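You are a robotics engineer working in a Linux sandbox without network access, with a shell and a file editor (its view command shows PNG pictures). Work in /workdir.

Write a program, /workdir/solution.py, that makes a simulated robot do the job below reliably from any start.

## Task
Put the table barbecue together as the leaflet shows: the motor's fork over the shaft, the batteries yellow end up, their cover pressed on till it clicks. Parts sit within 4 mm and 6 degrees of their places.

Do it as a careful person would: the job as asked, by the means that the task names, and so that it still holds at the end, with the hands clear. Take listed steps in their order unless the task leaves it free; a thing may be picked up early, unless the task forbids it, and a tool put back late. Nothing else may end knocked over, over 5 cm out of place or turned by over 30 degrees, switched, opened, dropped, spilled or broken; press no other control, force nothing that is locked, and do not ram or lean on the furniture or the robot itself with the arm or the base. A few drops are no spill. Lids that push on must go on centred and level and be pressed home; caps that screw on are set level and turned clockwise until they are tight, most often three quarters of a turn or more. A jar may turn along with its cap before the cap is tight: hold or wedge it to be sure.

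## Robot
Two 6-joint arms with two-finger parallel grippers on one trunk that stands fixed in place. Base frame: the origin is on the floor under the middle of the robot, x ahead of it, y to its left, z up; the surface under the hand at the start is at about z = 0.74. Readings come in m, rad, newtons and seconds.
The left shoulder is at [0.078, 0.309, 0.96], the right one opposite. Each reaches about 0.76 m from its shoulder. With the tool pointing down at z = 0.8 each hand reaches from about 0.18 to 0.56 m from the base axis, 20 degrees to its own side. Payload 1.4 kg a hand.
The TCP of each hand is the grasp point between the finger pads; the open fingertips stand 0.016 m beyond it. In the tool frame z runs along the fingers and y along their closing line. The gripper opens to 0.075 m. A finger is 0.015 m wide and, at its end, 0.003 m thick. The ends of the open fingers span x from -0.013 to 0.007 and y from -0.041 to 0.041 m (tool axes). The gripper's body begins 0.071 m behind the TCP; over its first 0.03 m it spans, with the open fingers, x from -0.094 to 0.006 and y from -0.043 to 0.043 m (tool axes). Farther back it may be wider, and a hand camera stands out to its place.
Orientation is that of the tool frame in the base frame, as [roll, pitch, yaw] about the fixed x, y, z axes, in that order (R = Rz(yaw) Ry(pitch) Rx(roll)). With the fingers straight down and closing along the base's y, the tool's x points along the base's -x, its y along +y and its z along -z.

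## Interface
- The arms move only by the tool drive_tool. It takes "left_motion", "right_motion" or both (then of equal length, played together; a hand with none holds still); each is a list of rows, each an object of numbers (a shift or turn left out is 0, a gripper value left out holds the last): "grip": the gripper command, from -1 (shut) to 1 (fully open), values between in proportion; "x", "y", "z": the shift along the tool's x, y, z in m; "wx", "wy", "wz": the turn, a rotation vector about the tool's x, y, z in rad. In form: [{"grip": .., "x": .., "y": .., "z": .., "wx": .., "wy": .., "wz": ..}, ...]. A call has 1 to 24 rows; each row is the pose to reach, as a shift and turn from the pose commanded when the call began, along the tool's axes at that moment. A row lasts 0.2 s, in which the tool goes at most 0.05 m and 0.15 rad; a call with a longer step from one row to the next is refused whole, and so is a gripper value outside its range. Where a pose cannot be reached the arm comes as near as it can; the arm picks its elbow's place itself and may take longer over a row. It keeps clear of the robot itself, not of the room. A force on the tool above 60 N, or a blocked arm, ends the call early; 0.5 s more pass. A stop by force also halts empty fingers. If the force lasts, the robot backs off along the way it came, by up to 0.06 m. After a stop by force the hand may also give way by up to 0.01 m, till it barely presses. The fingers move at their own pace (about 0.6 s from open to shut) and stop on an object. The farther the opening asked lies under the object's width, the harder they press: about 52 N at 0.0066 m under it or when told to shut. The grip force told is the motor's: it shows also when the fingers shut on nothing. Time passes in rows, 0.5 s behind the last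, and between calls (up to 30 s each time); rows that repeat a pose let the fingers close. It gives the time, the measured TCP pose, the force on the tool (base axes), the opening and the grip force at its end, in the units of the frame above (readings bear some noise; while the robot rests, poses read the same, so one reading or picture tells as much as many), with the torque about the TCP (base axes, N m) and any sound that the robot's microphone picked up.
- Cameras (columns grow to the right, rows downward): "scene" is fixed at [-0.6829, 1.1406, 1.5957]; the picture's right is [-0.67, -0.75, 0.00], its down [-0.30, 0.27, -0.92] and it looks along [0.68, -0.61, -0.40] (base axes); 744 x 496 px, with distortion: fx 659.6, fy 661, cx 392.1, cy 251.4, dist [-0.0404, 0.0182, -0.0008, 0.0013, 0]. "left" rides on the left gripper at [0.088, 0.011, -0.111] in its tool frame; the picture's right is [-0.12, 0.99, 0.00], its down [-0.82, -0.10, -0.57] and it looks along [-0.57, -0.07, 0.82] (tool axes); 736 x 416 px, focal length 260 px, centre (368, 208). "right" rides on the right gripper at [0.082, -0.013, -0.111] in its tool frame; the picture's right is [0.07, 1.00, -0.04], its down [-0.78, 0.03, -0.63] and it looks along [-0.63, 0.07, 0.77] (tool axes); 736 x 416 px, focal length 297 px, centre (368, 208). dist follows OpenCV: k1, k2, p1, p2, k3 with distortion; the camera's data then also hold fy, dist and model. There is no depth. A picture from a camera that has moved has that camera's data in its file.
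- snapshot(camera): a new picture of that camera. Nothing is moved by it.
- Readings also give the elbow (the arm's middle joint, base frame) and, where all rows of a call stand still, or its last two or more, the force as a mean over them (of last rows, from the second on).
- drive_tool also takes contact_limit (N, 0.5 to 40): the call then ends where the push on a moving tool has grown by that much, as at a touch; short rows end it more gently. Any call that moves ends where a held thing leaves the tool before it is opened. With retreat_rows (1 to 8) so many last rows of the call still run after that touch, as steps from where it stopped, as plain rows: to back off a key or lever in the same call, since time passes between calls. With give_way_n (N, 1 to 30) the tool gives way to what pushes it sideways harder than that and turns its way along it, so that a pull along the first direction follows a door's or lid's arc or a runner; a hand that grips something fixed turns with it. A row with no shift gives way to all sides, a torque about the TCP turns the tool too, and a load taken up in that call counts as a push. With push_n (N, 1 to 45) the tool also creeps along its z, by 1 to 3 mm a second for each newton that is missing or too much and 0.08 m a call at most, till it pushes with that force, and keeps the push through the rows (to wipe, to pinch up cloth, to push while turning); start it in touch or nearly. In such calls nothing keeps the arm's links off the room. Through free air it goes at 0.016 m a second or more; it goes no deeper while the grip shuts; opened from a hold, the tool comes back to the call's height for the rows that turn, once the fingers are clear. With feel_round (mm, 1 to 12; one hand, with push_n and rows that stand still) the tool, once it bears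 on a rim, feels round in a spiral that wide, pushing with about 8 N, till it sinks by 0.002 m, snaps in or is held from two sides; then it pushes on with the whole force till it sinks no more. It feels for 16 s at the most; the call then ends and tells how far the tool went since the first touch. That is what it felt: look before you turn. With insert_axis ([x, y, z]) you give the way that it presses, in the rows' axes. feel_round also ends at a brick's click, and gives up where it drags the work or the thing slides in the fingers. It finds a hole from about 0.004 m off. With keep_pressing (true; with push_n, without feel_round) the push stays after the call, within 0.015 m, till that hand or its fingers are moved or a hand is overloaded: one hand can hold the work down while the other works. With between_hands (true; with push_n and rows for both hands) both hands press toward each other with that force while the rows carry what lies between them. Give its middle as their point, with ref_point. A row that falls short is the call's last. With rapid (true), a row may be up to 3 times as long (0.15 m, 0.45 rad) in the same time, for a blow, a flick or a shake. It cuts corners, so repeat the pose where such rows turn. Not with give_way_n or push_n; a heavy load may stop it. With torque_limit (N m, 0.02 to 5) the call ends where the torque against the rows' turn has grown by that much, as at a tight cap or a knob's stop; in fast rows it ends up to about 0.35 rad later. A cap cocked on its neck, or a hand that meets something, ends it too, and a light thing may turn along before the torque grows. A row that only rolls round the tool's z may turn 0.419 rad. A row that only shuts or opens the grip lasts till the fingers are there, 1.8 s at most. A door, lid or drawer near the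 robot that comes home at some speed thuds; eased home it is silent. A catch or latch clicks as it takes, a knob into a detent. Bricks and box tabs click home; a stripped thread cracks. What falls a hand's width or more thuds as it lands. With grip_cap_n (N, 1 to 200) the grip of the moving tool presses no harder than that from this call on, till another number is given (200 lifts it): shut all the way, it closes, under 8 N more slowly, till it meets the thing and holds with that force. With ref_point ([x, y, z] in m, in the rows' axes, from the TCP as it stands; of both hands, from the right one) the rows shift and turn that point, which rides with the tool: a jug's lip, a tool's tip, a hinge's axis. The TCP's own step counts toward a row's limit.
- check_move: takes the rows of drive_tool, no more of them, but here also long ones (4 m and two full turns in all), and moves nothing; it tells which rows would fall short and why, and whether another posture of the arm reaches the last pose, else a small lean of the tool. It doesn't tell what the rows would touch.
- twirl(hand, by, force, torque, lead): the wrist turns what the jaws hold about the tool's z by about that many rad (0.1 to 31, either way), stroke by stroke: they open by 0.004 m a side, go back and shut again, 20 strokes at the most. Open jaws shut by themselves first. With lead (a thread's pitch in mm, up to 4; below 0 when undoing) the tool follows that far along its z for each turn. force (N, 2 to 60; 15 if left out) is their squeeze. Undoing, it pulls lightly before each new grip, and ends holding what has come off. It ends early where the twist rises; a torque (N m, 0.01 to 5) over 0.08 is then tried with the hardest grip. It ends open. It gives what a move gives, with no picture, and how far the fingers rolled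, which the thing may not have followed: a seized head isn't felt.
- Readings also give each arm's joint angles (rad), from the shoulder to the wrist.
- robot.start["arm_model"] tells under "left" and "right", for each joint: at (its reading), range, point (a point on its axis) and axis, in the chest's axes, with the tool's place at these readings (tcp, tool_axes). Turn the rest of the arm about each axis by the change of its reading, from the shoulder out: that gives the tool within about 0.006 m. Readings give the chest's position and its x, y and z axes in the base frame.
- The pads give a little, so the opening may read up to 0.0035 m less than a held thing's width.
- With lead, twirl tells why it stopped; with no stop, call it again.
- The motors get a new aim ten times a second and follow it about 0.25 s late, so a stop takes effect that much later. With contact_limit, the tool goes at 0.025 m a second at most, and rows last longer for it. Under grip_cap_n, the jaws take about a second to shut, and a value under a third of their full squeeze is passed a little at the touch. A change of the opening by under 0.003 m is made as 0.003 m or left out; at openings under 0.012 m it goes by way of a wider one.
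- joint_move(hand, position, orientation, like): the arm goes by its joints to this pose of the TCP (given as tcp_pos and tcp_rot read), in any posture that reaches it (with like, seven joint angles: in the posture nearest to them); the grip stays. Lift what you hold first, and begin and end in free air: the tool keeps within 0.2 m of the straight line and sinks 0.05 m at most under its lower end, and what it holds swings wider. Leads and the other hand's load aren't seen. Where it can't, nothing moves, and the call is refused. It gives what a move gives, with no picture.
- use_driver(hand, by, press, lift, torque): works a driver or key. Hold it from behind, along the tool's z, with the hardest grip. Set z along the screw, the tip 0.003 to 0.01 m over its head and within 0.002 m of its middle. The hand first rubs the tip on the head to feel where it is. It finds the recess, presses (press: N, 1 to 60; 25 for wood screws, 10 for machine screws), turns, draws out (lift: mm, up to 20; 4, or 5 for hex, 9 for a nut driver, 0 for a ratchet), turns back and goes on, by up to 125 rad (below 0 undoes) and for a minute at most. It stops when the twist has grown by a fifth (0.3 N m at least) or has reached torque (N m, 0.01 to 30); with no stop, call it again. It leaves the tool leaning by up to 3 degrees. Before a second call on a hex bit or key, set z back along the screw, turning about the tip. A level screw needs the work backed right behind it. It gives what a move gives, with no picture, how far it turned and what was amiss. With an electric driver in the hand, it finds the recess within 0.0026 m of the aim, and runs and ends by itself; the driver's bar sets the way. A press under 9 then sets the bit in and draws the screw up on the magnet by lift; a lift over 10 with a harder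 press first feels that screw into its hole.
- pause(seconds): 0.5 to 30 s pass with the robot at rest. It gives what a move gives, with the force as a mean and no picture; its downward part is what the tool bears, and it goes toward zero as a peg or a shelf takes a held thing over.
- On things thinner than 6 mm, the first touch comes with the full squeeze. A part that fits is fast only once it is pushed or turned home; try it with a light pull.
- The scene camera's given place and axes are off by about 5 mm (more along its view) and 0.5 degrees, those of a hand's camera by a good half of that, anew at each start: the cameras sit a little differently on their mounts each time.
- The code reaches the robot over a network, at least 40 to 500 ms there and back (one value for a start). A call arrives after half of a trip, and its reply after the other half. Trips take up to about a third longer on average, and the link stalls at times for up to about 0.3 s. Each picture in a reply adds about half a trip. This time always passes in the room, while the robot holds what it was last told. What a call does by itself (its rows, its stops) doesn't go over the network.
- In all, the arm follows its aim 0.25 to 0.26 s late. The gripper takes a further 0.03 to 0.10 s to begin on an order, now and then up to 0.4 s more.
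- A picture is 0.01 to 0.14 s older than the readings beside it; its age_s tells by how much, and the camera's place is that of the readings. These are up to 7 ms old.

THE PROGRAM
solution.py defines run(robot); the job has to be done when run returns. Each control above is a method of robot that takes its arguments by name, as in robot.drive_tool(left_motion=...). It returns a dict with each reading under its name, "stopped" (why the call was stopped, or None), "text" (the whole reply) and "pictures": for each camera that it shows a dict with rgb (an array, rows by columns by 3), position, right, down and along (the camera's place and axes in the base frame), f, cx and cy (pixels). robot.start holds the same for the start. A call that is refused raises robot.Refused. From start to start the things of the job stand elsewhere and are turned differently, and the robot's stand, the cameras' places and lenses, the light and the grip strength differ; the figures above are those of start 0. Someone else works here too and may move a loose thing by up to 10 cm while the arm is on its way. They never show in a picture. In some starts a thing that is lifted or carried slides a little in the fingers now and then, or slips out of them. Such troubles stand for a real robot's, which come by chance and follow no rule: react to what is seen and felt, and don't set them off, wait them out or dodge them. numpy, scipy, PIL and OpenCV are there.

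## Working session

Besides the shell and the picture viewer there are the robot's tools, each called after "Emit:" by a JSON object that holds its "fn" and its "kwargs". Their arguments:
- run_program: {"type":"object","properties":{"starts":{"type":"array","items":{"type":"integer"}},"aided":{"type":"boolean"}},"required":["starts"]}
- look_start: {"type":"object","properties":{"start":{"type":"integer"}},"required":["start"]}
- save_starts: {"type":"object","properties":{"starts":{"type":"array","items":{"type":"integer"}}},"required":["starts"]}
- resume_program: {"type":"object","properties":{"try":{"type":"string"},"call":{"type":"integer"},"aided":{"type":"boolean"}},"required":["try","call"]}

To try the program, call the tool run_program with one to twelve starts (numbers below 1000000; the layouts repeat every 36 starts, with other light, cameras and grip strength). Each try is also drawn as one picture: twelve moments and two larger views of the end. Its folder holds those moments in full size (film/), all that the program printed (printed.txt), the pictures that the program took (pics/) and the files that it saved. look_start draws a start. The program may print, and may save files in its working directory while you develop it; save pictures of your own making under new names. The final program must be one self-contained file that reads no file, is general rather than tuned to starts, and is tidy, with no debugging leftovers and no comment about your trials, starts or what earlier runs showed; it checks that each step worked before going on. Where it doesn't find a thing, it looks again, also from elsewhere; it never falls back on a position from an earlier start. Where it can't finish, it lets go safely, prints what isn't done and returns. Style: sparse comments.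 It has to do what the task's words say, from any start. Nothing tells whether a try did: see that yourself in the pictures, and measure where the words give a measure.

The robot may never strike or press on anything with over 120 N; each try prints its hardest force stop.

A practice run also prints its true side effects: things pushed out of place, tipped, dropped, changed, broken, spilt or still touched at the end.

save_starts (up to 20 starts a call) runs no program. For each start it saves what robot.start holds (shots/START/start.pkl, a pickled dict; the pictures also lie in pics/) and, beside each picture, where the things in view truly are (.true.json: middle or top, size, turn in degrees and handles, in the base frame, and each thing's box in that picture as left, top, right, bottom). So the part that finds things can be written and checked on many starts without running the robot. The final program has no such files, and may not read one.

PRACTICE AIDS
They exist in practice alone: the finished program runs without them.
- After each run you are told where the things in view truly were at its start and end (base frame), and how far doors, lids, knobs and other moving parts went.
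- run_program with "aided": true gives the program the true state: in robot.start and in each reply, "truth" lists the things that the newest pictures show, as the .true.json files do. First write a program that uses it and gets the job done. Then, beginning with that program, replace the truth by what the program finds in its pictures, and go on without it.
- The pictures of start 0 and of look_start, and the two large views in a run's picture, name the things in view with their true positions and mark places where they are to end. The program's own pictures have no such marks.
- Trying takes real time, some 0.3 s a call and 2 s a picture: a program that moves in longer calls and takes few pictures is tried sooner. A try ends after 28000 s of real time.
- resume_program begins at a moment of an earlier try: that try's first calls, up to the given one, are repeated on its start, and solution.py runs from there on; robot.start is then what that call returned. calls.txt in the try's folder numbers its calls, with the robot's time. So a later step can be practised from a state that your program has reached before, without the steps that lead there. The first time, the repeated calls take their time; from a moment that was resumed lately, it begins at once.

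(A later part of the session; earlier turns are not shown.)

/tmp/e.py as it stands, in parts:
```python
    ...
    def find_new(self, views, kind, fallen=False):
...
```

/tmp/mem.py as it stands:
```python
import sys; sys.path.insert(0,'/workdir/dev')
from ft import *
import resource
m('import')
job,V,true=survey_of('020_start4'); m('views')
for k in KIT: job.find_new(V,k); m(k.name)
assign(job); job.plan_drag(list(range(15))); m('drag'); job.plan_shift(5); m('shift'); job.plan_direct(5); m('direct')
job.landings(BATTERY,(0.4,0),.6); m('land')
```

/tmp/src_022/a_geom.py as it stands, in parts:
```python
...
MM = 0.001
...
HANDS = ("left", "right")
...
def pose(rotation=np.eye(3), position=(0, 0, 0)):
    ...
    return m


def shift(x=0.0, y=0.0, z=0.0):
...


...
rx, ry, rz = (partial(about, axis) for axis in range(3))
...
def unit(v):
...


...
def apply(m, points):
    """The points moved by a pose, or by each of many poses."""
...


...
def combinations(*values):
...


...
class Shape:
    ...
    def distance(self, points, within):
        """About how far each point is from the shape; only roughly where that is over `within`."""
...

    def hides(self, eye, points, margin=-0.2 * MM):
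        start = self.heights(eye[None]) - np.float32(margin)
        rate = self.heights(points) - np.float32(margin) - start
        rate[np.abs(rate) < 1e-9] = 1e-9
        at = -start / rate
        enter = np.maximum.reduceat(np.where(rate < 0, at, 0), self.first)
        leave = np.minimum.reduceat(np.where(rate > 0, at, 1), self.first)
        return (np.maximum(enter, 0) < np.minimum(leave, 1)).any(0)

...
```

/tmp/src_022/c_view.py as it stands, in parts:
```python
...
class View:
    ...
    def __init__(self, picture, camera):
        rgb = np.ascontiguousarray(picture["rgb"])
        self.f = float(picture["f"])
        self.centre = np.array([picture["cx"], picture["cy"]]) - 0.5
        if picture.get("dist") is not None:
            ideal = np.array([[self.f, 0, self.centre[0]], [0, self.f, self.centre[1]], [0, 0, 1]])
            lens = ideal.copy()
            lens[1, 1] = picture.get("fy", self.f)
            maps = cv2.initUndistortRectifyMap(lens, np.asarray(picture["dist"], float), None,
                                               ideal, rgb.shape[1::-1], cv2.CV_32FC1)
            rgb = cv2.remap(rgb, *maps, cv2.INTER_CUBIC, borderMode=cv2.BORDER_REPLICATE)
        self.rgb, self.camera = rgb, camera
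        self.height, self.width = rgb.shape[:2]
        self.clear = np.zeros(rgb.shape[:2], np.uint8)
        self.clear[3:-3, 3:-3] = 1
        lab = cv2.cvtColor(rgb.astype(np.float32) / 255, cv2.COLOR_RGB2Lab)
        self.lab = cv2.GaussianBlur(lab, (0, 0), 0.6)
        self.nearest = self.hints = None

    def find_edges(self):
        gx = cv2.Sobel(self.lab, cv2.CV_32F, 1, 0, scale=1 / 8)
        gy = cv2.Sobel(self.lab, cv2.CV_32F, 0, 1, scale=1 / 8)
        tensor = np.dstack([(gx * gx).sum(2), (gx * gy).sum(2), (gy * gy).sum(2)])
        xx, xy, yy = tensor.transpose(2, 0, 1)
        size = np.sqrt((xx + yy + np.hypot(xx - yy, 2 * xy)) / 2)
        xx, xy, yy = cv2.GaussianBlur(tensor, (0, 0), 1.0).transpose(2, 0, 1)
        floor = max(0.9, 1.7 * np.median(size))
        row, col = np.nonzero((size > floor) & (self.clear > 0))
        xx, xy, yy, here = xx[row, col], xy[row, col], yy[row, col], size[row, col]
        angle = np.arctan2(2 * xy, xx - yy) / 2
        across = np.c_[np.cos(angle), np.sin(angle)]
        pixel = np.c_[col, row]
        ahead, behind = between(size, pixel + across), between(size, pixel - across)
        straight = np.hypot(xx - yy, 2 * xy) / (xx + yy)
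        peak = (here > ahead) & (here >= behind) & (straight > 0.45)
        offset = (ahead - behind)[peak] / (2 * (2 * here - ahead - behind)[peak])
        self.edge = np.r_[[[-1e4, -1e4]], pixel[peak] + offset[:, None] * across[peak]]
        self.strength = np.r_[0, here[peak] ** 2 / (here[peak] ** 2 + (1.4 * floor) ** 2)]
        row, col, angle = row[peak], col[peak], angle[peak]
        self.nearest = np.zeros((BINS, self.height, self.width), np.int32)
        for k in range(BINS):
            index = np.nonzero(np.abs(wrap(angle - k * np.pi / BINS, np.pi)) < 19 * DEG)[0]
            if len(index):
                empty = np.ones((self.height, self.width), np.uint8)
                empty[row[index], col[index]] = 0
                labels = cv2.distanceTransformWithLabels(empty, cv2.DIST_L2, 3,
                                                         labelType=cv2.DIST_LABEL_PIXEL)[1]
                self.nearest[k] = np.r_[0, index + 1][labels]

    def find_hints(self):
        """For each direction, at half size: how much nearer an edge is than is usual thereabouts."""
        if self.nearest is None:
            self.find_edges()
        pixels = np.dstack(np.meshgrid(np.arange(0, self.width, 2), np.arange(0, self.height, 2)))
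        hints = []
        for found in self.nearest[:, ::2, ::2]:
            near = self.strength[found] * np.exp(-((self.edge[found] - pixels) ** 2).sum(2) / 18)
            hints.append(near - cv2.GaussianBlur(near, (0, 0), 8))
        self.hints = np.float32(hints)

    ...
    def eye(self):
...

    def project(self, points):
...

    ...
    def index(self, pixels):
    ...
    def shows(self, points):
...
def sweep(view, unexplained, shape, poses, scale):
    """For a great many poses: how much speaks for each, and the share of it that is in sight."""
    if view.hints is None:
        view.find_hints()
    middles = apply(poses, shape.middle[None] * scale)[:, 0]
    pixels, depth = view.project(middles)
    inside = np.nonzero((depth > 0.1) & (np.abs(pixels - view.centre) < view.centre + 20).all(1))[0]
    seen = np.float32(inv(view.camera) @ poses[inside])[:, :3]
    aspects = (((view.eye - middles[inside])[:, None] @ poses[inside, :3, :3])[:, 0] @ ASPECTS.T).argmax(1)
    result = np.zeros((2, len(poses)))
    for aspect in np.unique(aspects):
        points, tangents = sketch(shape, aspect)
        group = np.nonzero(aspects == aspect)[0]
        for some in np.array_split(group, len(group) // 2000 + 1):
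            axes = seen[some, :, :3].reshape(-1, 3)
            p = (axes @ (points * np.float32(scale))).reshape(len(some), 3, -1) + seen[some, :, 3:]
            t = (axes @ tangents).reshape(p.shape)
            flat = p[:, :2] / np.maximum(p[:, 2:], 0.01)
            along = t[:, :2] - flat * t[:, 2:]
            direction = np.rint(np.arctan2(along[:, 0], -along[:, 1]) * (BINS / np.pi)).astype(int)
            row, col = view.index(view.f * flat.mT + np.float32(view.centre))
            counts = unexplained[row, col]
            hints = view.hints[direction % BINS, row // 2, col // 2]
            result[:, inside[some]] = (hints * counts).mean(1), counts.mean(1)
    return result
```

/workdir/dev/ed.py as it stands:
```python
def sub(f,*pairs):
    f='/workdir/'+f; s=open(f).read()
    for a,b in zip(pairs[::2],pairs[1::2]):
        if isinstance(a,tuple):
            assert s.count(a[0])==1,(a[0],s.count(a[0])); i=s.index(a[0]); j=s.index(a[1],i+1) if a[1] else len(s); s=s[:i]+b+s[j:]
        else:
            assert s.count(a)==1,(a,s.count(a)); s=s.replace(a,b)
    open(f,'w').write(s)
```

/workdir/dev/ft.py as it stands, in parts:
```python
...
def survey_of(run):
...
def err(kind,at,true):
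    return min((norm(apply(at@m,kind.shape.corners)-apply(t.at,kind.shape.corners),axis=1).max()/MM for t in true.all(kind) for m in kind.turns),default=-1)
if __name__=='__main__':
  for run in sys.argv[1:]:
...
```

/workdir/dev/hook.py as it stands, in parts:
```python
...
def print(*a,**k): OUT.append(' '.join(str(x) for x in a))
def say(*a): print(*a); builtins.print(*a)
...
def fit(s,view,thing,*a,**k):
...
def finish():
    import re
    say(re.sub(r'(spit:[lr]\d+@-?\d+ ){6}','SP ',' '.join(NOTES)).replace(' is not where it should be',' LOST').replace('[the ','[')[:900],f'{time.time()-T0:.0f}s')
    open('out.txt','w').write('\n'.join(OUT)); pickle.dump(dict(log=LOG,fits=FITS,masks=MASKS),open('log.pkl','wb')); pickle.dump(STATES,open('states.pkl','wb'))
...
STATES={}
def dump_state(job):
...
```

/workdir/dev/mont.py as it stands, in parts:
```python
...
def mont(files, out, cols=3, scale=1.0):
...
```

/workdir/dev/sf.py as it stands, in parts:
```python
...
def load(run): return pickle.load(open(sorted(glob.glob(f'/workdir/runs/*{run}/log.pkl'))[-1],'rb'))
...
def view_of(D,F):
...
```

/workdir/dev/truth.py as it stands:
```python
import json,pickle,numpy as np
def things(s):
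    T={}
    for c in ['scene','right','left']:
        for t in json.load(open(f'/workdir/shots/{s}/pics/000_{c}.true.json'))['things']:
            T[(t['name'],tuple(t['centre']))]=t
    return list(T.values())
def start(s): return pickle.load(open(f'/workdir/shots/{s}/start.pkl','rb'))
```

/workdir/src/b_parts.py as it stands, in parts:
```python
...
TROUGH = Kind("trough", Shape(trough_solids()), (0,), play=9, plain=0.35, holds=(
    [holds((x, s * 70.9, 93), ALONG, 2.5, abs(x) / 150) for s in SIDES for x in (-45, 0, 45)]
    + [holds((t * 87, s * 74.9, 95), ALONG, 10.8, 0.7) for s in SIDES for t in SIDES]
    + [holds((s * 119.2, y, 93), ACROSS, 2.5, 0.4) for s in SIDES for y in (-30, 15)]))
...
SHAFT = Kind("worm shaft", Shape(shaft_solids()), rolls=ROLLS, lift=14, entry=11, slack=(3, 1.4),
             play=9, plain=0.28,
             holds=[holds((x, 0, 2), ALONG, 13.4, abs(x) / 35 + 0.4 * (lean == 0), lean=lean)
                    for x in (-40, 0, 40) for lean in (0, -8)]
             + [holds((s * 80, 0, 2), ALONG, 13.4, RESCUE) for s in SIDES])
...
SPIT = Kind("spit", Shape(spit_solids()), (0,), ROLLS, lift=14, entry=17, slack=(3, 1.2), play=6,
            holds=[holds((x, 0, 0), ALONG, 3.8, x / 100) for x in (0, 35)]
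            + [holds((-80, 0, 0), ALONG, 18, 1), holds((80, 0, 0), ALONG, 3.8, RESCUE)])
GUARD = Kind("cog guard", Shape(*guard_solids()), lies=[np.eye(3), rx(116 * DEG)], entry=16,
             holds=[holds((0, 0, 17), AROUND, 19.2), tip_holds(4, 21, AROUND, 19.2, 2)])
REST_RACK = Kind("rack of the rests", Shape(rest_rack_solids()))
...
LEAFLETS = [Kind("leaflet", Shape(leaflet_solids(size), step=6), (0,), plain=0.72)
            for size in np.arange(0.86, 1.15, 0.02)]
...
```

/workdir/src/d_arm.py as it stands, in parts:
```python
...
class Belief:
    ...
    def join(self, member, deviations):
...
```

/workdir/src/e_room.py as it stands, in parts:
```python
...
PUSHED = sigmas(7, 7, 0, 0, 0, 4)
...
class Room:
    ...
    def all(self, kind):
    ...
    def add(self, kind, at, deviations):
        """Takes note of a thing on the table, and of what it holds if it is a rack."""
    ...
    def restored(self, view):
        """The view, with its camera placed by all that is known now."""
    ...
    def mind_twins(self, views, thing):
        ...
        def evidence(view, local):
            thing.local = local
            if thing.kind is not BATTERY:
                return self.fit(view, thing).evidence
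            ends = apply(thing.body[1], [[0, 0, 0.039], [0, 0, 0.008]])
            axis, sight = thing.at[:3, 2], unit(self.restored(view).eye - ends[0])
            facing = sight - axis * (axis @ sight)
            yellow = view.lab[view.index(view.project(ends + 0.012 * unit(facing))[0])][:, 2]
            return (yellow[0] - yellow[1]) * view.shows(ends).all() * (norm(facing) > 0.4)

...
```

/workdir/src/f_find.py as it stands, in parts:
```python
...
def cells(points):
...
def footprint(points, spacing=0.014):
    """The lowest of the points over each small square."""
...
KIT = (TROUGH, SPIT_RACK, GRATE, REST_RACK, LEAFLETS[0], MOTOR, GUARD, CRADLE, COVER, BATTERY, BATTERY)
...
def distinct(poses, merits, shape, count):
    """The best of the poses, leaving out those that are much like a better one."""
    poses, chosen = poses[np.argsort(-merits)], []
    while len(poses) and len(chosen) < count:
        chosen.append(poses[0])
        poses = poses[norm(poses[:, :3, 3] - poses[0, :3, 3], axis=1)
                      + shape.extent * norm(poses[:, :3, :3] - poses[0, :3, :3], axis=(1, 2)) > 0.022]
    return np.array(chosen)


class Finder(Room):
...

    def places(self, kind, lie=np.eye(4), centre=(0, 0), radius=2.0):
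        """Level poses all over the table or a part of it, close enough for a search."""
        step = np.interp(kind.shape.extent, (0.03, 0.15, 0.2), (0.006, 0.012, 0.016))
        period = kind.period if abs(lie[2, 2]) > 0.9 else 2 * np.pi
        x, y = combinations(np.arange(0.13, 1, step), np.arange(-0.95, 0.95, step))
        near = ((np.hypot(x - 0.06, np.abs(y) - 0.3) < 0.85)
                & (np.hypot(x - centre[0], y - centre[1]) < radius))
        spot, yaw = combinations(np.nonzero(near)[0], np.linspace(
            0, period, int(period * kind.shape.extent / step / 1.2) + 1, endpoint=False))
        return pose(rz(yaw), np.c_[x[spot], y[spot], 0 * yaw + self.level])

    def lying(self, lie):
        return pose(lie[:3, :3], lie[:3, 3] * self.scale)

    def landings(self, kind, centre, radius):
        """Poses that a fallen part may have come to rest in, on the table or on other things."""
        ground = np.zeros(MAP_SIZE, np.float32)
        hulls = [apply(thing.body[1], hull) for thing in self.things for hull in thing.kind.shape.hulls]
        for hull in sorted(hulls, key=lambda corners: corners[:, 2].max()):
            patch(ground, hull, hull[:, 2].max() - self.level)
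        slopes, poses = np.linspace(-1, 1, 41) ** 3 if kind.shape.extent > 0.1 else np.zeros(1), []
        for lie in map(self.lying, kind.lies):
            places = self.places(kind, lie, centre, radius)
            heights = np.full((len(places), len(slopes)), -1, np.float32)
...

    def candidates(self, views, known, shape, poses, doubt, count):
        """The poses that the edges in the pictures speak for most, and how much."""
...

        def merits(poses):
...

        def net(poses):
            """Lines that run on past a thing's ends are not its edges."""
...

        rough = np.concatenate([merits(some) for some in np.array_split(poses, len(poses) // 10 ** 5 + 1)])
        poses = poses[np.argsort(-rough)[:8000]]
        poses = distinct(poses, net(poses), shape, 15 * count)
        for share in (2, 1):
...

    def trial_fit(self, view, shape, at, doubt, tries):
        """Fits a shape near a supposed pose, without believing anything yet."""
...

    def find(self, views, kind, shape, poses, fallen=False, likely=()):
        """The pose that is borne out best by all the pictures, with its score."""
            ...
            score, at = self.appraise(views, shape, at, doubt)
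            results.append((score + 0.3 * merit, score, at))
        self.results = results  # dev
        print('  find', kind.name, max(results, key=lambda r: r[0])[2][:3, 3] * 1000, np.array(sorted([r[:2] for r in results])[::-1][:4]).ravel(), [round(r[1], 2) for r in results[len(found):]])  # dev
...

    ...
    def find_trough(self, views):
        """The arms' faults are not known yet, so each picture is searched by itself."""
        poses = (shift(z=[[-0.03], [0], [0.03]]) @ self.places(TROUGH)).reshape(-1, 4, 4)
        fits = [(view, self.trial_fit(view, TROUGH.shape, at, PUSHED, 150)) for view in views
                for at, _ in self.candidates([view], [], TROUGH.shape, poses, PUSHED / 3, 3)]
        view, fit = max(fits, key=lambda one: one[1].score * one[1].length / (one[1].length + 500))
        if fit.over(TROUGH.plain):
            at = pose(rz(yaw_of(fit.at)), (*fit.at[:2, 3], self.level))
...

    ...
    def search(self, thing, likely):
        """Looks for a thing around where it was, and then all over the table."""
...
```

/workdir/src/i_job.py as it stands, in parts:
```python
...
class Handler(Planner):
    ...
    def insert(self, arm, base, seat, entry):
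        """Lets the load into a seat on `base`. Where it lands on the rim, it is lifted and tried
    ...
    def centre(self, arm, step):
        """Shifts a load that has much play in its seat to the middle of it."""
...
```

View /workdir/view/a.png

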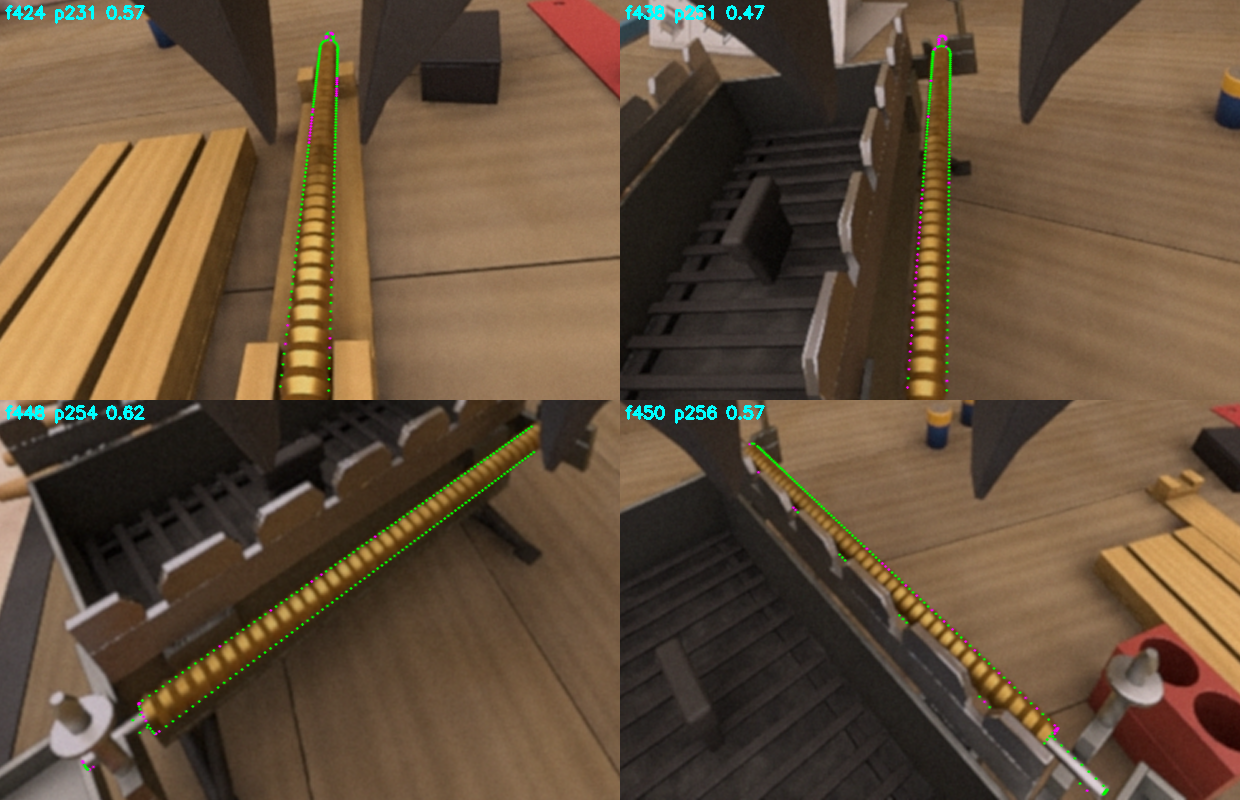

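```bash
cd /workdir && ls -d runs/02[0-3]* | while read d; do [ -f $d/log.pkl ] && echo -n "$(basename $d) "; done; echo; for s in 45 46; do python dev/rel.py 023_start$s battery | tail -4; done
cat > /tmp/sv.py <<'E'
# caches surveys: job state + views
import sys; sys.path.insert(0,'/workdir/dev')
from ft import *
for run in sys.argv[1:]:
    job,V,true=survey_of(run)
    for k in KIT: job.find_new(V,k)
    dump_state(job); pickle.dump(STATES[max(STATES)],open(f'/tmp/sv_{run}.pkl','wb')); STATES.clear()
    say(run,[ (t.kind.name[-5:],round(err(t.kind,t.at,true))) for t in job.things if t.kind not in LEAFLETS and t.kind is not SPIT])
E
python /tmp/mem.py
```

```text
020_start27 020_start29 020_start4 021_start27 022_start1 022_start18 022_start27 022_start6 023_start39 023_start42 023_start44 023_start45 023_start46 023_start47 023_start49 
514 [159.4 111.1 131.2] 42 t0 [159.9  81.8 131.2] -42 t0
523 [158.6 110.3 131.2] 42 t0 [158.4  80.4 131.2] -43 t0
539 [159.4 111.1 131.2] 42 t0 [158.4  80.4 131.2] -43 t0
541 [159.4 111.1 131.2] 42 t0 [159.2  79.6 131.2] -43 t0
271 [161.5  81.5 132. ] -71 t0
304 [160.9  80.2 132. ] -73 t0
319 [161.8  80.6 132. ] -73 t0
323 [160.9  80.2 132. ] -73 t0
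import 106 89 0
views 185 185 0
trough 665 473 19
rack of the spits 665 473 32
grate 665 439 38
rack of the rests 665 498 45
leaflet 665 445 68
motor 700 490 85
cog guard 700 441 91
cradle of the shaft 700 493 98
battery cover 700 484 107
battery 700 483 108
battery 700 483 110
drag 700 443 143
shift 700 464 144
direct 700 464 145
land 797 482 145
```

```bash
cd /workdir && cp -r src /tmp/src_023 && cat > /tmp/e.py <<'E'
import sys; sys.path.insert(0,'/workdir/dev')
from ed import sub
sub('src/c_view.py',
'''        lab = cv2.cvtColor(rgb.astype(np.float32) / 255, cv2.COLOR_RGB2Lab)
        self.lab = cv2.GaussianBlur(lab, (0, 0), 0.6)
        self.nearest = self.hints = None

    def find_edges(self):
        gx = cv2.Sobel(self.lab, cv2.CV_32F, 1, 0, scale=1 / 8)
        gy = cv2.Sobel(self.lab, cv2.CV_32F, 0, 1, scale=1 / 8)
''','''        self.nearest = self.hints = None

    def lab(self):
        return cv2.GaussianBlur(cv2.cvtColor(self.rgb / np.float32(255), cv2.COLOR_RGB2Lab), (0, 0), 0.6)

    def find_edges(self):
        lab = self.lab()
        gx = cv2.Sobel(lab, cv2.CV_32F, 1, 0, scale=1 / 8)
        gy = cv2.Sobel(lab, cv2.CV_32F, 0, 1, scale=1 / 8)
''',
'self.width), np.int32)','self.width), np.min_scalar_type(len(self.edge)))',
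'''        self.hints = np.float32(hints)''','''        self.hints = np.rint(np.multiply(hints, 100)).astype(np.int8)''',
'(hints * counts).mean(1), counts.mean(1)','(hints * counts).mean(1) / 100, counts.mean(1)')
sub('src/e_room.py','view.lab[view','view.lab()[view')
sub('src/f_find.py',
('    def places(','    def lying('),'''    def places(self, kind, lie=np.eye(4), centre=(0, 0), radius=2.0, heights=0):
        """Batches of level poses all over the table or a part of it, close enough for a search."""
        step = np.interp(kind.shape.extent, (0.03, 0.15, 0.2), (0.006, 0.012, 0.016))
        period = kind.period if abs(lie[2, 2]) > 0.9 else 2 * np.pi
        yaws = np.linspace(0, period, int(period * kind.shape.extent / step / 1.2) + 1, endpoint=False)
        x, y, z = combinations(np.arange(0.13, 1, step), np.arange(-0.95, 0.95, step), heights)
        spots = shift(x, y, z + self.level)[(np.hypot(x - 0.06, np.abs(y) - 0.3) < 0.85)
                                            & (np.hypot(x - centre[0], y - centre[1]) < radius)]
        for some in np.array_split(spots, len(spots) * len(yaws) // 40000 + 1):
            yield (some[:, None] @ pose(rz(yaws))).reshape(-1, 4, 4)

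''',
('        slopes, poses = np.linspace(-1, 1, 41)','    def candidates('),'''        slopes = np.linspace(-1, 1, 41) ** 3 if kind.shape.extent > 0.1 else np.zeros(1)
        for lie in map(self.lying, kind.lies):
            for places in self.places(kind, lie, centre, radius):
                heights = np.full((len(places), len(slopes)), -1, np.float32)
                for point in footprint(apply(lie, kind.shape.probes * self.scale), 0.008):
                    under = ground[tuple(cells(apply(places, [point])[:, 0]).T)]
                    heights = np.maximum(heights, under[:, None] + np.float32(point[0] * slopes - point[2]))
                best = (heights + 0.004 * np.abs(slopes)).argmin(1)
                rise = heights[np.arange(len(best)), best]
                propped = shift(z=rise) @ places @ pose(ry(np.arctan(slopes[best])))
                yield np.r_[places, propped[rise > 0.002]] @ lie

''',
'shape, poses, doubt, count):','shape, batches, doubt, count):',
('        rough = np.concatenate([merits(some)','        poses = distinct(poses, net(poses), shape, 15'),'''        poses, rough = np.zeros((0, 4, 4)), []
        for batch in batches:
            rough = np.r_[rough, merits(batch)]
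            best = np.argsort(-rough)[:8000]
            poses, rough = np.r_[poses, batch][best], rough[best]
''',
'''    def find(self, views, kind, shape, poses, fallen''','''    def occupied(self, kind, at):
        """Whether a known thing of that kind already stands at the pose."""
        return any((kind.shape.distance(apply(inv(thing.at) @ at, kind.shape.probes), 0.01) < 0.006).mean() > 0.6
                   for thing in self.all(kind))

    def find(self, views, kind, shape, poses, fallen''',
'''            results.append((score + 0.3 * merit, score, at))
''','''            score *= not self.occupied(kind, at)
            results.append((score + 0.3 * merit, score, at))
''',
('        poses = (shift(z=[[-0.03], [0], [0.03]])','        view, fit = max(fits'),'''        fits = [(view, self.trial_fit(view, TROUGH.shape, at, PUSHED, 150)) for view in views
                for at, _ in self.candidates([view], [], TROUGH.shape,
                                             self.places(TROUGH, heights=(-0.03, 0, 0.03)), PUSHED / 3, 3)]
''')
E
python /tmp/e.py && python /tmp/mem.py
```

```text
import 105 89 0
views 126 126 0
trough 317 317 19
rack of the spits 396 336 30
grate 396 336 36
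rack of the rests 396 334 42
leaflet 401 342 61
motor 401 321 76
cog guard 401 340 81
cradle of the shaft 401 330 88
battery cover 401 319 96
battery 401 318 98
battery 401 318 99
drag 401 289 132
shift 401 308 132
direct 401 308 133
land 401 308 133
```

```bash
cd /workdir && cat > /tmp/e.py <<'E'
import sys; sys.path.insert(0,'/workdir/dev')
from ed import sub
sub('src/a_geom.py',
'''    def hides(self, eye, points, margin=-0.2 * MM):
''','''    def hides(self, eye, points, margin=-0.2 * MM):
        if len(points) * len(self.faces) > 300000:
            return np.concatenate([self.hides(eye, some, margin) for some in np.array_split(points, 2)])
''')
E
python /tmp/e.py && python /tmp/mem.py | tr '\n' ';'; (python /tmp/sv.py 020_start27 020_start29 020_start4 022_start1 022_start18 022_start6 023_start39 > /tmp/sv1.txt 2>&1 &) ; python /tmp/sv.py 023_start42 023_start47 023_start44 023_start45 ; cat /tmp/sv1.txt
```

```text
import 106 89 0;views 126 126 0;trough 318 318 18;rack of the spits 396 336 29;grate 396 334 35;rack of the rests 396 334 41;leaflet 400 340 60;motor 400 320 74;cog guard 400 338 79;cradle of the shaft 400 330 86;battery cover 400 317 93;battery 400 317 94;battery 400 317 96;drag 400 344 127;shift 400 344 128;direct 400 344 129;land 400 344 129;023_start42 [('rough', 17), ('spits', 13), ('grate', 17), ('rests', 18), (' rest', 18), (' rest', 18), ('motor', 16), ('guard', 18), ('shaft', 6), ('shaft', 6), ('cover', 16), ('ttery', 17), ('ttery', 18)]
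023_start47 [('rough', 8), ('spits', 8), ('grate', 8), ('rests', 7), (' rest', 7), (' rest', 7), ('motor', 7), ('guard', 7), ('shaft', 7), ('shaft', 7), ('cover', 8), ('ttery', 7), ('ttery', 8)]
023_start44 [('rough', 7), ('spits', 9), ('grate', 9), ('rests', 7), (' rest', 7), (' rest', 7), ('motor', 7), ('guard', 6), ('shaft', 7), ('shaft', 7), ('cover', 7), ('ttery', 7), ('ttery', 7)]
023_start45 [('rough', 4), ('spits', 5), ('grate', 5), ('rests', 9), (' rest', 9), (' rest', 8), ('motor', 4), ('guard', 3), ('shaft', 4), ('shaft', 4), ('cover', 3), ('ttery', 4), ('ttery', 3)]
```

```bash
cd /workdir && cat > /tmp/mem2.py <<'E'
import sys; sys.path.insert(0,'/workdir/dev')
from ft import *
import ft, tracemalloc as tm
job,V,true=survey_of('020_start4'); tm.start()
P={}
def wrapf(owner,name):
    f=getattr(owner,name)
    def g(*a,**k):
        c=tm.get_traced_memory()[0]; tm.reset_peak(); r=f(*a,**k); P[name]=max(P.get(name,0),(tm.get_traced_memory()[1]-c)>>20); return r
    setattr(owner,name,g)
for n in ('sketch','match','visible_edges','distinct'): wrapf(ft,n)
for n in ('find_edges','find_hints'): wrapf(View,n)
for k in KIT[:2]: job.find_new(V,k); say(tm.get_traced_memory()[0]>>20,P)
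say([(len(v.edge),v.nearest.dtype) for v in V])
E
python /tmp/mem2.py; cat /tmp/sv1.txt
```

```text
113 {'find_edges': 37, 'find_hints': 37, 'sketch': 2, 'distinct': 44, 'visible_edges': 3, 'match': 12}
114 {'find_edges': 37, 'find_hints': 37, 'sketch': 3, 'distinct': 139, 'visible_edges': 3, 'match': 12}
[(21888, dtype('uint16')), (21772, dtype('uint16')), (24191, dtype('uint16')), (21185, dtype('uint16')), (20403, dtype('uint16')), (17086, dtype('uint16')), (22606, dtype('uint16')), (21163, dtype('uint16')), (23155, dtype('uint16')), (23651, dtype('uint16')), (21678, dtype('uint16')), (17113, dtype('uint16')), (28110, dtype('uint16'))]
```

```bash
cd /workdir && python - <<'E'
import sys; sys.path.insert(0,'/workdir/dev')
from ed import sub
sub('src/f_find.py','chosen.append(poses[0])','chosen.append(poses[0].copy())')
E
python /tmp/mem.py | tr '\n' ';'; cat /tmp/sv1.txt
cat > /tmp/ax.py <<'E'
import sys; sys.path.insert(0,'/workdir/dev')
from ft import *
import ft,io,zlib
def cached(run):
    job0,V,true=survey_of(run)
    class U(pickle.Unpickler):
        def persistent_load(s,k): return job0.robot if k=='robot' else None if k=='none' else eval(k,vars(ft))
    job=U(io.BytesIO(zlib.decompress(pickle.load(open(f'/tmp/sv_{run}.pkl','rb'))))).load()
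    for v in V: v.frame=job.scene if v.reading is None else job.arms[HANDS.index(v.frame.parent.side)].camera
    return job,V,true
if __name__=='__main__':
  for run in sys.argv[1:]:
    job,V,true=cached(run)
    g=np.mean([job.all(k)[0].at[:3,3]-true.all(k)[0].at[:3,3] for k in (GUARD,REST_RACK)],0)
    t=job.all(SHAFT)[0]; tt=apply(inv(t.at),true.all(SHAFT)[0].at[:3,3]+g)/MM
    VV=[v for v in V if job.restored(v).shows(apply(t.at,SHAFT.shape.probes)).mean()>.4]
    l=t.local; E=[]
    for x in np.arange(-20,21,4):
        t.local=l@shift(x*MM); E.append(sum(job.fit(v,t,10).evidence for v in VV))
    say(run,tt.round(1),len(VV),(np.array(E)-E[5]).round().astype(int),round(E[5]))
E
python /tmp/ax.py 020_start27 020_start29 020_start4 022_start1 022_start18 022_start6 023_start39 023_start42 023_start47 023_start44 023_start45
```

```text
import 106 89 0;views 126 126 0;trough 318 319 18;rack of the spits 318 319 27;grate 318 319 33;rack of the rests 318 319 39;leaflet 348 319 58;motor 348 319 72;cog guard 348 319 77;cradle of the shaft 348 319 83;battery cover 348 319 90;battery 348 319 91;battery 348 319 92;drag 386 348 124;shift 386 348 125;direct 386 348 126;land 386 348 126;020_start27 [ 0.3 -0.3 -0.1] 6 [-152 -154 -119  -58  -14    0  -28  -68  -94 -116 -140] 379
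020_start29 [-1.1  0.1 -0.1] 6 [-55 -46 -33 -18  -6   0 -19 -36 -53 -59 -70] 326
020_start4 [-0.2  2.2  0.1] 5 [-73 -68 -55 -40  -7   0 -12 -24 -46 -53 -63] 280
022_start1 [ 0.4 -1.2 -0.1] 5 [-20 -14 -11 -17 -26   0 -36 -48 -52 -57 -67] 196
022_start18 [-1.1  1.1 -0. ] 7 [-120 -144 -102  -68  -17    0  -52  -87 -125 -153 -175] 384Traceback (most recent call last):
  File "/tmp/ax.py", line 13, in <module>
    job,V,true=cached(run)
               ~~~~~~^^^^^
  File "/tmp/ax.py", line 8, in cached
    job=U(io.BytesIO(zlib.decompress(pickle.load(open(f'/tmp/sv_{run}.pkl','rb'))))).load()
                                                 ~~~~^^^^^^^^^^^^^^^^^^^^^^^^^^^
FileNotFoundError: [Errno 2] No such file or directory: '/tmp/sv_022_start6.pkl'
```

```bash
cd /workdir && sleep 100; cat /tmp/sv1.txt | cut -c1-230; python /tmp/ax.py 023_start42 023_start47 023_start44 023_start45 022_start6 023_start39
```

```text
020_start27 [('rough', 4), ('spits', 4), ('grate', 6), ('rests', 4), (' rest', 4), (' rest', 4), ('motor', 4), ('guard', 4), ('shaft', 4), ('shaft', 4), ('cover', 3), ('ttery', 4), ('ttery', 4)]
020_start29 [('rough', 13), ('spits', 13), ('grate', 14), ('rests', 14), (' rest', 13), (' rest', 13), ('motor', 13), ('guard', 16), ('shaft', 15), ('shaft', 15), ('cover', 13), ('ttery', 14), ('ttery', 17)]
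020_start4 [('rough', 7), ('spits', 7), ('grate', 7), ('rests', 8), (' rest', 7), (' rest', 7), ('motor', 7), ('guard', 8), ('shaft', 8), ('shaft', 8), ('cover', 8), ('ttery', 9), ('ttery', 9)]
022_start1 [('rough', 9), ('spits', 7), ('grate', 8), ('rests', 8), (' rest', 8), (' rest', 8), ('motor', 8), ('guard', 9), ('shaft', 9), ('shaft', 9), ('cover', 8), ('ttery', 8), ('ttery', 10)]
022_start18 [('rough', 9), ('spits', 7), ('grate', 7), ('rests', 5), (' rest', 5), (' rest', 5), ('motor', 7), ('guard', 7), ('shaft', 7), ('shaft', 7), ('cover', 7), ('ttery', 7), ('ttery', 7)]
022_start6 [('rough', 13), ('spits', 12), ('grate', 13), ('rests', 13), (' rest', 13), (' rest', 13), ('motor', 11), ('guard', 12), ('shaft', 4), ('shaft', 4), ('cover', 13), ('ttery', 12), ('ttery', 11)]
023_start39 [('rough', 9), ('spits', 7), ('grate', 5), ('rests', 7), (' rest', 7), (' rest', 7), ('motor', 5), ('guard', 8), ('shaft', 7), ('shaft', 8), ('cover', 7), ('ttery', 9), ('ttery', 9)]
023_start42 [14.   1.  -0.1] 9 [-94 -75 -85 -43 -43   0  29  66 115 120  75] 572
023_start47 [ 0.2 -0.1 -0. ] 6 [ -77  -58  -49  -25  -17    0  -10  -11  -59  -86 -101] 339
023_start44 [ 0.2 -0.2 -0. ] 8 [-42 -49 -50 -28  -2   0 -28 -48 -53 -58 -63] 309
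023_start45 [-2.7  2.   0. ] 5 [-50 -53 -49 -37  -7   0  -8 -18 -43 -52 -63] 257
022_start6 [13.7  1.6 -0.1] 8 [-34 -43 -38 -27  -9   0   7  26  73  84  51] 416
023_start39 [-0.3  1.5 -0.1] 7 [-79 -68 -45 -28 -13   0 -11 -45 -70 -78 -79] 454
```

```bash
cd /workdir && for s in 020_start29 020_start4 022_start1 022_start18 023_start39 023_start44 023_start45 023_start46 023_start47; do echo $s $(python dev/rel.py $s shaft | awk '{print}' | tail -1) "| $(grep -m1 'NOTE shaft' runs/$s/out.txt)"; done; python dev/rel.py 023_start44 shaft | head -12;  python dev/rel.py 023_start47 shaft | head -12
```

```text
020_start29 | 
020_start4 | 
022_start1 | 
022_start18 | 
023_start39 336 [ -2.9 96.5 111.6] 0 t9 | NOTE shaft:r80@10 289
023_start44 247 [ -3.7 96.2 110.5] 0 t9 | NOTE shaft:r81@20 227
023_start45 329 [ -2.6 95.1 111.6] 0 t9 | NOTE shaft:r81@20 208
023_start46 304 [ -1.5 97.3 111.5] 0 t45 | NOTE shaft:r81@20 158
023_start47 299 [ -1.6 96.9 111.6] 0 t9 | NOTE shaft:r79@0 247
236 [ -0.8  95.2 141.2] 1 t16
238 [ -1.4  96.5 132. ] 0 t16
240 [ -2.4  96.9 127.9] 0 t16
241 [ -3.7  96.2 124.8] 0 t16
242 [ -2.4  96.9 119.7] 0 t16
243 [ -3.7  96.2 114.6] 0 t16
244 [ -3.7  96.2 111.5] 0 t16
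245 [ -3.7  96.2 110.5] 0 t16
247 [ -3.7  96.2 110.5] 0 t9
256 [ -4.3  94.5 142.5] 1 t16
258 [ -1.2  94.8 132.6] 0 t16
260 [ -1.6  96.9 127.6] 0 t16
261 [ -2.6  97.2 124.6] 0 t16
262 [ -1.6  96.9 117.6] 0 t16
263 [ -1.6  96.9 114.6] 0 t16
264 [ -2.6  97.2 111.6] 0 t16
265 [ -2.6  97.2 111.6] 0 t15
267 [ -2.6  97.2 111.6] 0 t9
299 [ -1.6  96.9 111.6] 0 t9
```

```bash
cd /workdir && cat > /tmp/sb.py <<'E'
import sys; sys.path.insert(0,'/workdir/dev')
from sf import *
for run in sys.argv[1:]:
    D=load(run); seen=set(); o=[]; pics=sorted({F['pic'] for F in D['fits'] if F['kind']=='worm shaft'})[:9]
    ax={F['pic']:F['guess'][:3,:3] for F in D['fits'][::-1] if F['kind']=='worm shaft'}
    for F in D['fits']:
        p=F['pic']
        if p not in pics or (p,F['kind']) in seen or F['kind'] not in('worm shaft','trough','cradle of the shaft'): continue
        seen.add((p,F['kind'])); T={x['name'].split()[-1]:np.array(x['centre']) for x in D['log'][p][2]['truth']}
        n=F['kind'].split()[-1]
        if n not in T: continue
        m={'trough':np.array([.0252,.0227,.0825]),'worm shaft':np.zeros(3)}.get(F['kind'],np.array([0,0,.0219]))*F['scale']
        A=ax[p]*np.sign(ax[p][:,0]@F['camera'][:3,2]); e=lambda M:((apply(M,m)-T[n])/MM)
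        o.append(f"{p}{F['kind'][0]} g{e(F['guess'])@A[:,0]:.1f}/{e(F['guess'])[2]:.1f} f{e(F['at'])@A[:,0]:.1f}/{e(F['at'])[2]:.1f}")
    print(run,' '.join(o))
E
python /tmp/sb.py 023_start39 023_start44 023_start45 023_start46 023_start47
```

```text
023_start39 290c g-1.7/-0.1 f-1.2/-0.7 290w g-1.4/-0.2 f-2.8/-0.2 293c g-1.5/-0.2 f-1.8/0.4 293w g-3.2/-0.2 f-3.6/0.0 296w g-3.2/0.9 f-3.3/5.0 300t g0.4/3.0 f1.3/3.1 300w g-1.4/1.7 f-1.4/4.7 302t g0.7/3.0 f1.2/3.2 302w g-0.9/1.7 f-0.9/3.1 309t g0.9/3.0 f0.5/2.2 309w g-2.0/2.1 f-2.1/4.2 314t g0.7/3.0 f1.0/2.3 314w g-1.9/1.3 f-2.1/2.0
023_start44 228c g-6.0/0.8 f-6.0/1.5 228w g-6.0/1.0 f-7.3/0.9 231c g-6.0/1.0 f-6.0/1.2 231w g-7.2/1.0 f-7.8/1.2 234w g-7.5/1.3 f-7.5/3.8 237t g-6.0/2.1 f-5.6/2.0 237w g-8.2/2.1 f-8.1/0.8 239t g-5.8/2.0 f-5.6/2.0 239w g-7.9/2.1 f-7.8/-0.9 246t g-5.7/2.0 f-5.7/1.5 246w g-8.2/2.4 f-7.4/-4.4 251t g-5.7/2.0 f-5.9/1.8 251w g-8.1/1.4 f-7.2/-2.9 254t g-5.7/2.0 f-6.1/1.8 256t g-5.9/2.0 f-5.5/1.6 254w g-7.4/1.4 f-7.4/-2.1 256w g-7.4/1.4 f-5.5/0.8
023_start45 209c g-2.9/-0.2 f-2.9/0.2 209w g-2.9/0.0 f-4.6/0.1 212c g-3.0/0.1 f-3.0/-0.0 212w g-4.4/0.1 f-5.2/0.3 215w g-4.9/0.1 f-5.2/2.8 218t g-1.2/1.4 f-1.4/1.1 218w g-4.6/1.2 f-5.3/3.3 220t g-1.3/1.2 f-1.2/1.1 220w g-4.3/0.6 f-4.1/1.7 227t g-1.2/1.2 f-1.2/0.6 227w g-4.2/0.5 f-4.8/0.6 232t g-1.2/1.2 f-0.6/1.7 232w g-3.9/-0.8 f-2.7/-5.8 235t g-1.0/1.2 f-0.3/0.9 237t g-0.7/1.2 f-0.9/1.0 235w g-1.2/-0.8 f-0.2/-3.9 237w g-1.2/-0.8 f-0.6/-0.6
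023_start46 159c g-3.4/1.8 f-3.4/2.1 159w g-3.4/2.0 f-4.5/2.0 162c g-3.4/2.0 f-3.3/2.4 162w g-4.3/2.1 f-5.1/2.2 165w g-5.3/2.1 f-7.7/4.5 168t g1.5/3.0 f2.7/3.0 168w g0.9/3.5 f2.7/4.7 170t g2.0/3.1 f2.5/3.2 170w g0.8/3.4 f1.6/4.0 177t g2.2/3.2 f1.5/3.2 177w g0.1/3.6 f-1.3/4.3 182t g1.9/3.2 f1.6/2.9 182w g-0.2/1.9 f-0.4/3.1 185t g1.8/3.2 f2.0/2.6 187t g-1.9/3.1 f1.2/1.7 185w g-1.8/1.9 f1.4/-0.1 187w g1.8/1.9 f1.8/1.0
023_start47 248c g-3.4/3.7 f-3.0/4.0 248w g-3.3/3.9 f-4.8/3.6 251c g-3.3/3.9 f-3.0/4.1 251w g-4.7/3.8 f-5.1/3.8 254w g-5.2/3.8 f-5.3/3.6 257t g-3.9/5.1 f-4.5/4.0 257w g-5.3/5.0 f-5.2/0.7 259t g-4.2/5.0 f-3.8/4.6 259w g-5.2/5.0 f-5.2/-1.0 266t g-4.0/5.0 f-3.8/4.4 266w g-5.7/4.2 f-5.9/-3.0 271t g-4.0/4.9 f-3.5/4.4 271w g-5.5/3.1 f-4.7/2.5 274t g-3.8/4.9 f-3.4/4.2 276t g-3.7/4.9 f-4.9/4.6 274w g-4.8/3.0 f-2.2/-2.4 276w g-4.8/3.0 f-5.0/3.4
```

```bash
cd /workdir && python - <<'E'
import sys; sys.path.insert(0,'/workdir/dev')
from sf import *
ims=[]
for run in ('023_start44','023_start47','023_start46','023_start45'):
    D=load(run); seen=set(); C=[]
    for F in D['fits']:
        if F['kind']!='worm shaft' or F['pic'] in seen: continue
        seen.add(F['pic']); v,_=view_of(D,F)
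        for sg in (1,-1):
            A=F['guess']; c=apply(A,np.array([sg*.11,0,0])*F['scale']); s=c-v.eye
            if v.shows(apply(A,np.array([[sg*.135,0,0],[sg*.09,0,0]]))).all(): C.append((v.f/norm(s)*norm(np.cross(unit(s),A[:3,0]))**2,F,v,sg))
    for q,F,v,sg in sorted(C,key=lambda c:-c[0])[:2]:
        A=F['at']; x,r=np.meshgrid(np.arange(70,145,.125),np.arange(-12,12,.125))
        P=apply(A,np.stack([sg*x,0*x,0*x],-1)*MM*F['scale']); side=unit(np.cross(A[:3,0],P-v.eye)); px=v.project(P+side*r[...,None]*MM*F['scale'])[0].astype(np.float32)
        im=cv2.remap(v.rgb[...,::-1],px[...,0],px[...,1],cv2.INTER_CUBIC)
        for xx in range(70,145,5): cv2.line(im,((xx-70)*8,0),((xx-70)*8,8+8*(xx%10==0)),(0,255,255),1)
        for rr in (6.1,-6.1): im[int((12+rr)*8),::6]=(0,255,0)
        im[::6,47*8]=(0,255,0); ims.append(im)
mont(ims,'/workdir/view/a.png',2)
E
```

```text
(no output)
```

View /workdir/view/a.png

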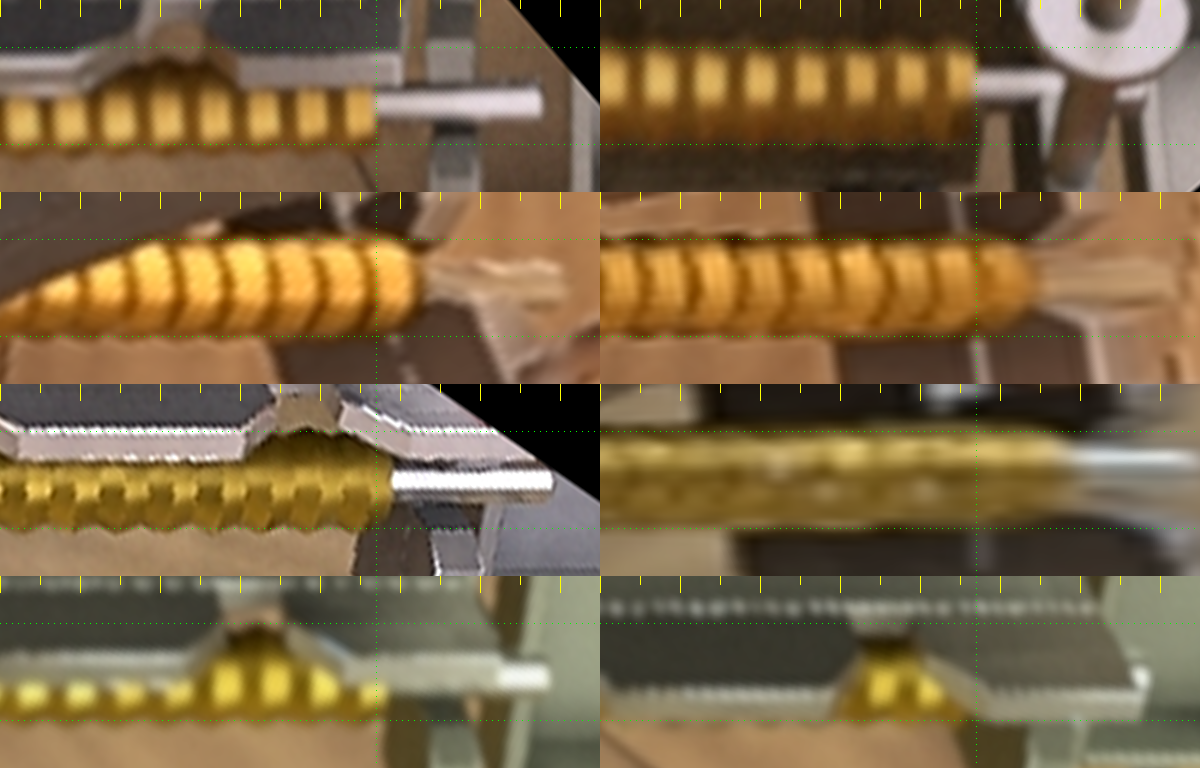

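```bash
cd /workdir && for s in 39 44 45 46; do grep -E "NOTE|^ cost" runs/023_start$s/out.txt | sed 's/NOTE //; s/ is not where it should be//; s/^ cost/c/' | tr '\n' ';' | cut -c1-1500; echo; python dev/rel.py 023_start$s battery | tail -1; done; python dev/rel.py 023_start47 battery | tail -1
```

```text
c inf 2.2;drag:r10/21>0 32;[the trough #36] 36;found[88 52  0  0  0  4] 44;drag:l3/21>-5 44;drag:l5/19>-4 60;c inf 2.3;aside 74;grate:l2@0 74;c 2.4 2.4;grate:r21@60 99;x 117;c 138;c 142;c 146;drag:r14/14>-167 155;? 176;c 0.2 0.2;grate:l15@20 180;c 214;c 0.2 0.2;rest:r37@20 223;? 253;c 1.0 0.1;rest:r39@40 258;slid1 273;c 0.1 0.1;shaft:r80@10 289;c 1.1 0.0;motor:r23@-15 315;c 0.0 0.0;battery:r79@0 341;c 2.4 0.0;battery:r206@52 373;c 0.2 0.0;cover:r15@20 405;press34! 446;c 0.0 0.0;spit:l2@0 458;c 0.1 0.1;spit:l3@10 486;c 0.1 0.1;spit:l3@10 512;c 0.2 0.2;spit:l4@20 538;c 0.6 0.6;spit:l5@30 564;c 1.0 1.0;spit:l6@40 590;? 617;c 0.2 0.2;guard:r114@20 622;

443 [160.  111.  131.6] -2 t0 [161.1  80.1 131.6] -81 t0
c 1.6 1.6;grate:l28@40 36;x 66;c 86;c 90;drag:r12/12>-169 99;c 0.3 0.3;grate:l15@20 122;c 0.2 0.2;rest:r37@20 161;? 192;c 0.9 0.1;rest:r38@30 197;c 0.2 0.2;shaft:r81@20 227;? 252;[the worm shaft #257] 257;found[-2  0  1  0 -1 -1] 263;? 271;c 0.4 0.0;motor:r35@0 275;c 2.1 0.0;battery:r150@47 302;c 1.8 0.0;battery:r94@40 333;c 0.2 0.0;cover:r15@20 364;press34! 405;c 0.1 0.1;spit:l3@10 417;c 0.1 0.1;spit:l3@10 445;c 0.1 0.1;spit:l3@10 472;c 0.2 0.2;spit:l4@20 499;c 0.2 0.2;spit:l4@20 526;c 0.6 0.6;spit:l5@30 552;c 0.2 0.2;guard:r125@20 578;x 598;x 603;x 609;x 614;

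402 [159.5 111.4 130.9] -41 t0 [159.8  81.  130.9] 30 t0
c 1.0 0.8;grate:r1@-15 36;drag:r7/7>-130 75;? 96;c 0.1 0.1;grate:r14@10 100;c 133;c 137;c 141;c 0.2 0.2;rest:r37@20 150;c 0.1 0.0;rest:r36@10 179;slid7 190;c 0.2 0.2;shaft:r81@20 208;? 233;[the worm shaft #238] 238;found[ 0  0  0  0  0 -1] 245;c inf 0.2;drag:l3/3>-135 253;[the trough was not gripped well #265] 265;c inf 0.2;drag:l3/3>-135 265;[the trough was not gripped well #276] 276;c inf 0.2;drag:l3/3>-135 276;[the trough was not gripped well #287] 287;c inf 0.2;drag:l3/3>-135 287;[the trough was not gripped well #298] 298;c inf 0.2;drag:l3/3>-136 298;[the trough was not gripped well #308] 308;c inf 0.2;drag:l3/3>-136 308;[the trough was not gripped well #319] 319;c inf 0.2;drag:r3/3>-136 319;c 0.1 0.1;grate:r14@10 341;c 0.1 0.1;shaft:r80@10 379;[the worm shaft has moved #381] 381;c 0.2 0.1;shaft:r80@10 381;[the worm shaft has moved #383] 383;c 3.0 0.1;shaft:r80@10 383;[the worm shaft #385] 385;found[-25 -42  30  12  17   2] 393;c 0.1 0.0;motor:r14@10 401;c 0.0 0.0;battery:r46@0 427;c 0.0 0.0;battery:r57@0 457;? 486;c 0.6 0.0;cover:r5@30 491;x 514;press34! 542;c 0.6 0.0;spit:l26@20 553;c 0.1 0.0;spit:l3@10 582;c 0.1 0.0;spit:l3@10 609;c 0.1 0.1;spit:l3@10 636;c 0.1 0.1;spit:l3@10 662;c 0.1 0.1;spit:l3@10 688;c 0.2 0.2;guard:r81@20 714;

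541 [159.4 111.1 131.2] 42 t0 [159.2  79.6 131.2] -43 t0
c 0.6 0.6;grate:l12@-15 36;slid7 50;drag:l9/9>-112 77;c 0.2 0.0;rest:r37@20 97;slid7 111;c 0.1 0.0;rest:r36@10 129;slid9 142;c 0.3 0.3;shaft:r81@20 158;? 183;c 0.1 0.0;motor:r14@10 188;c 0.0 0.0;battery:r24@0 214;c 2.3 0.0;battery:r176@-30 245;? 276;c 0.6 0.1;cover:r5@30 281;press34! 322;c 0.0 0.0;spit:l2@0 333;c 0.0 0.0;spit:l2@0 360;c 0.0 0.0;spit:l2@0 386;c 0.0 0.0;spit:l2@0 412;c 0.0 0.0;spit:l2@0 438;c 0.0 0.0;spit:l2@0 465;c 0.6 0.2;guard:r82@30 491;x 510;

323 [160.9  80.2 132. ] -73 t0
589 [160.3 112.  130.6] 5 t0 [160.1  82.3 130.6] 19 t0
```

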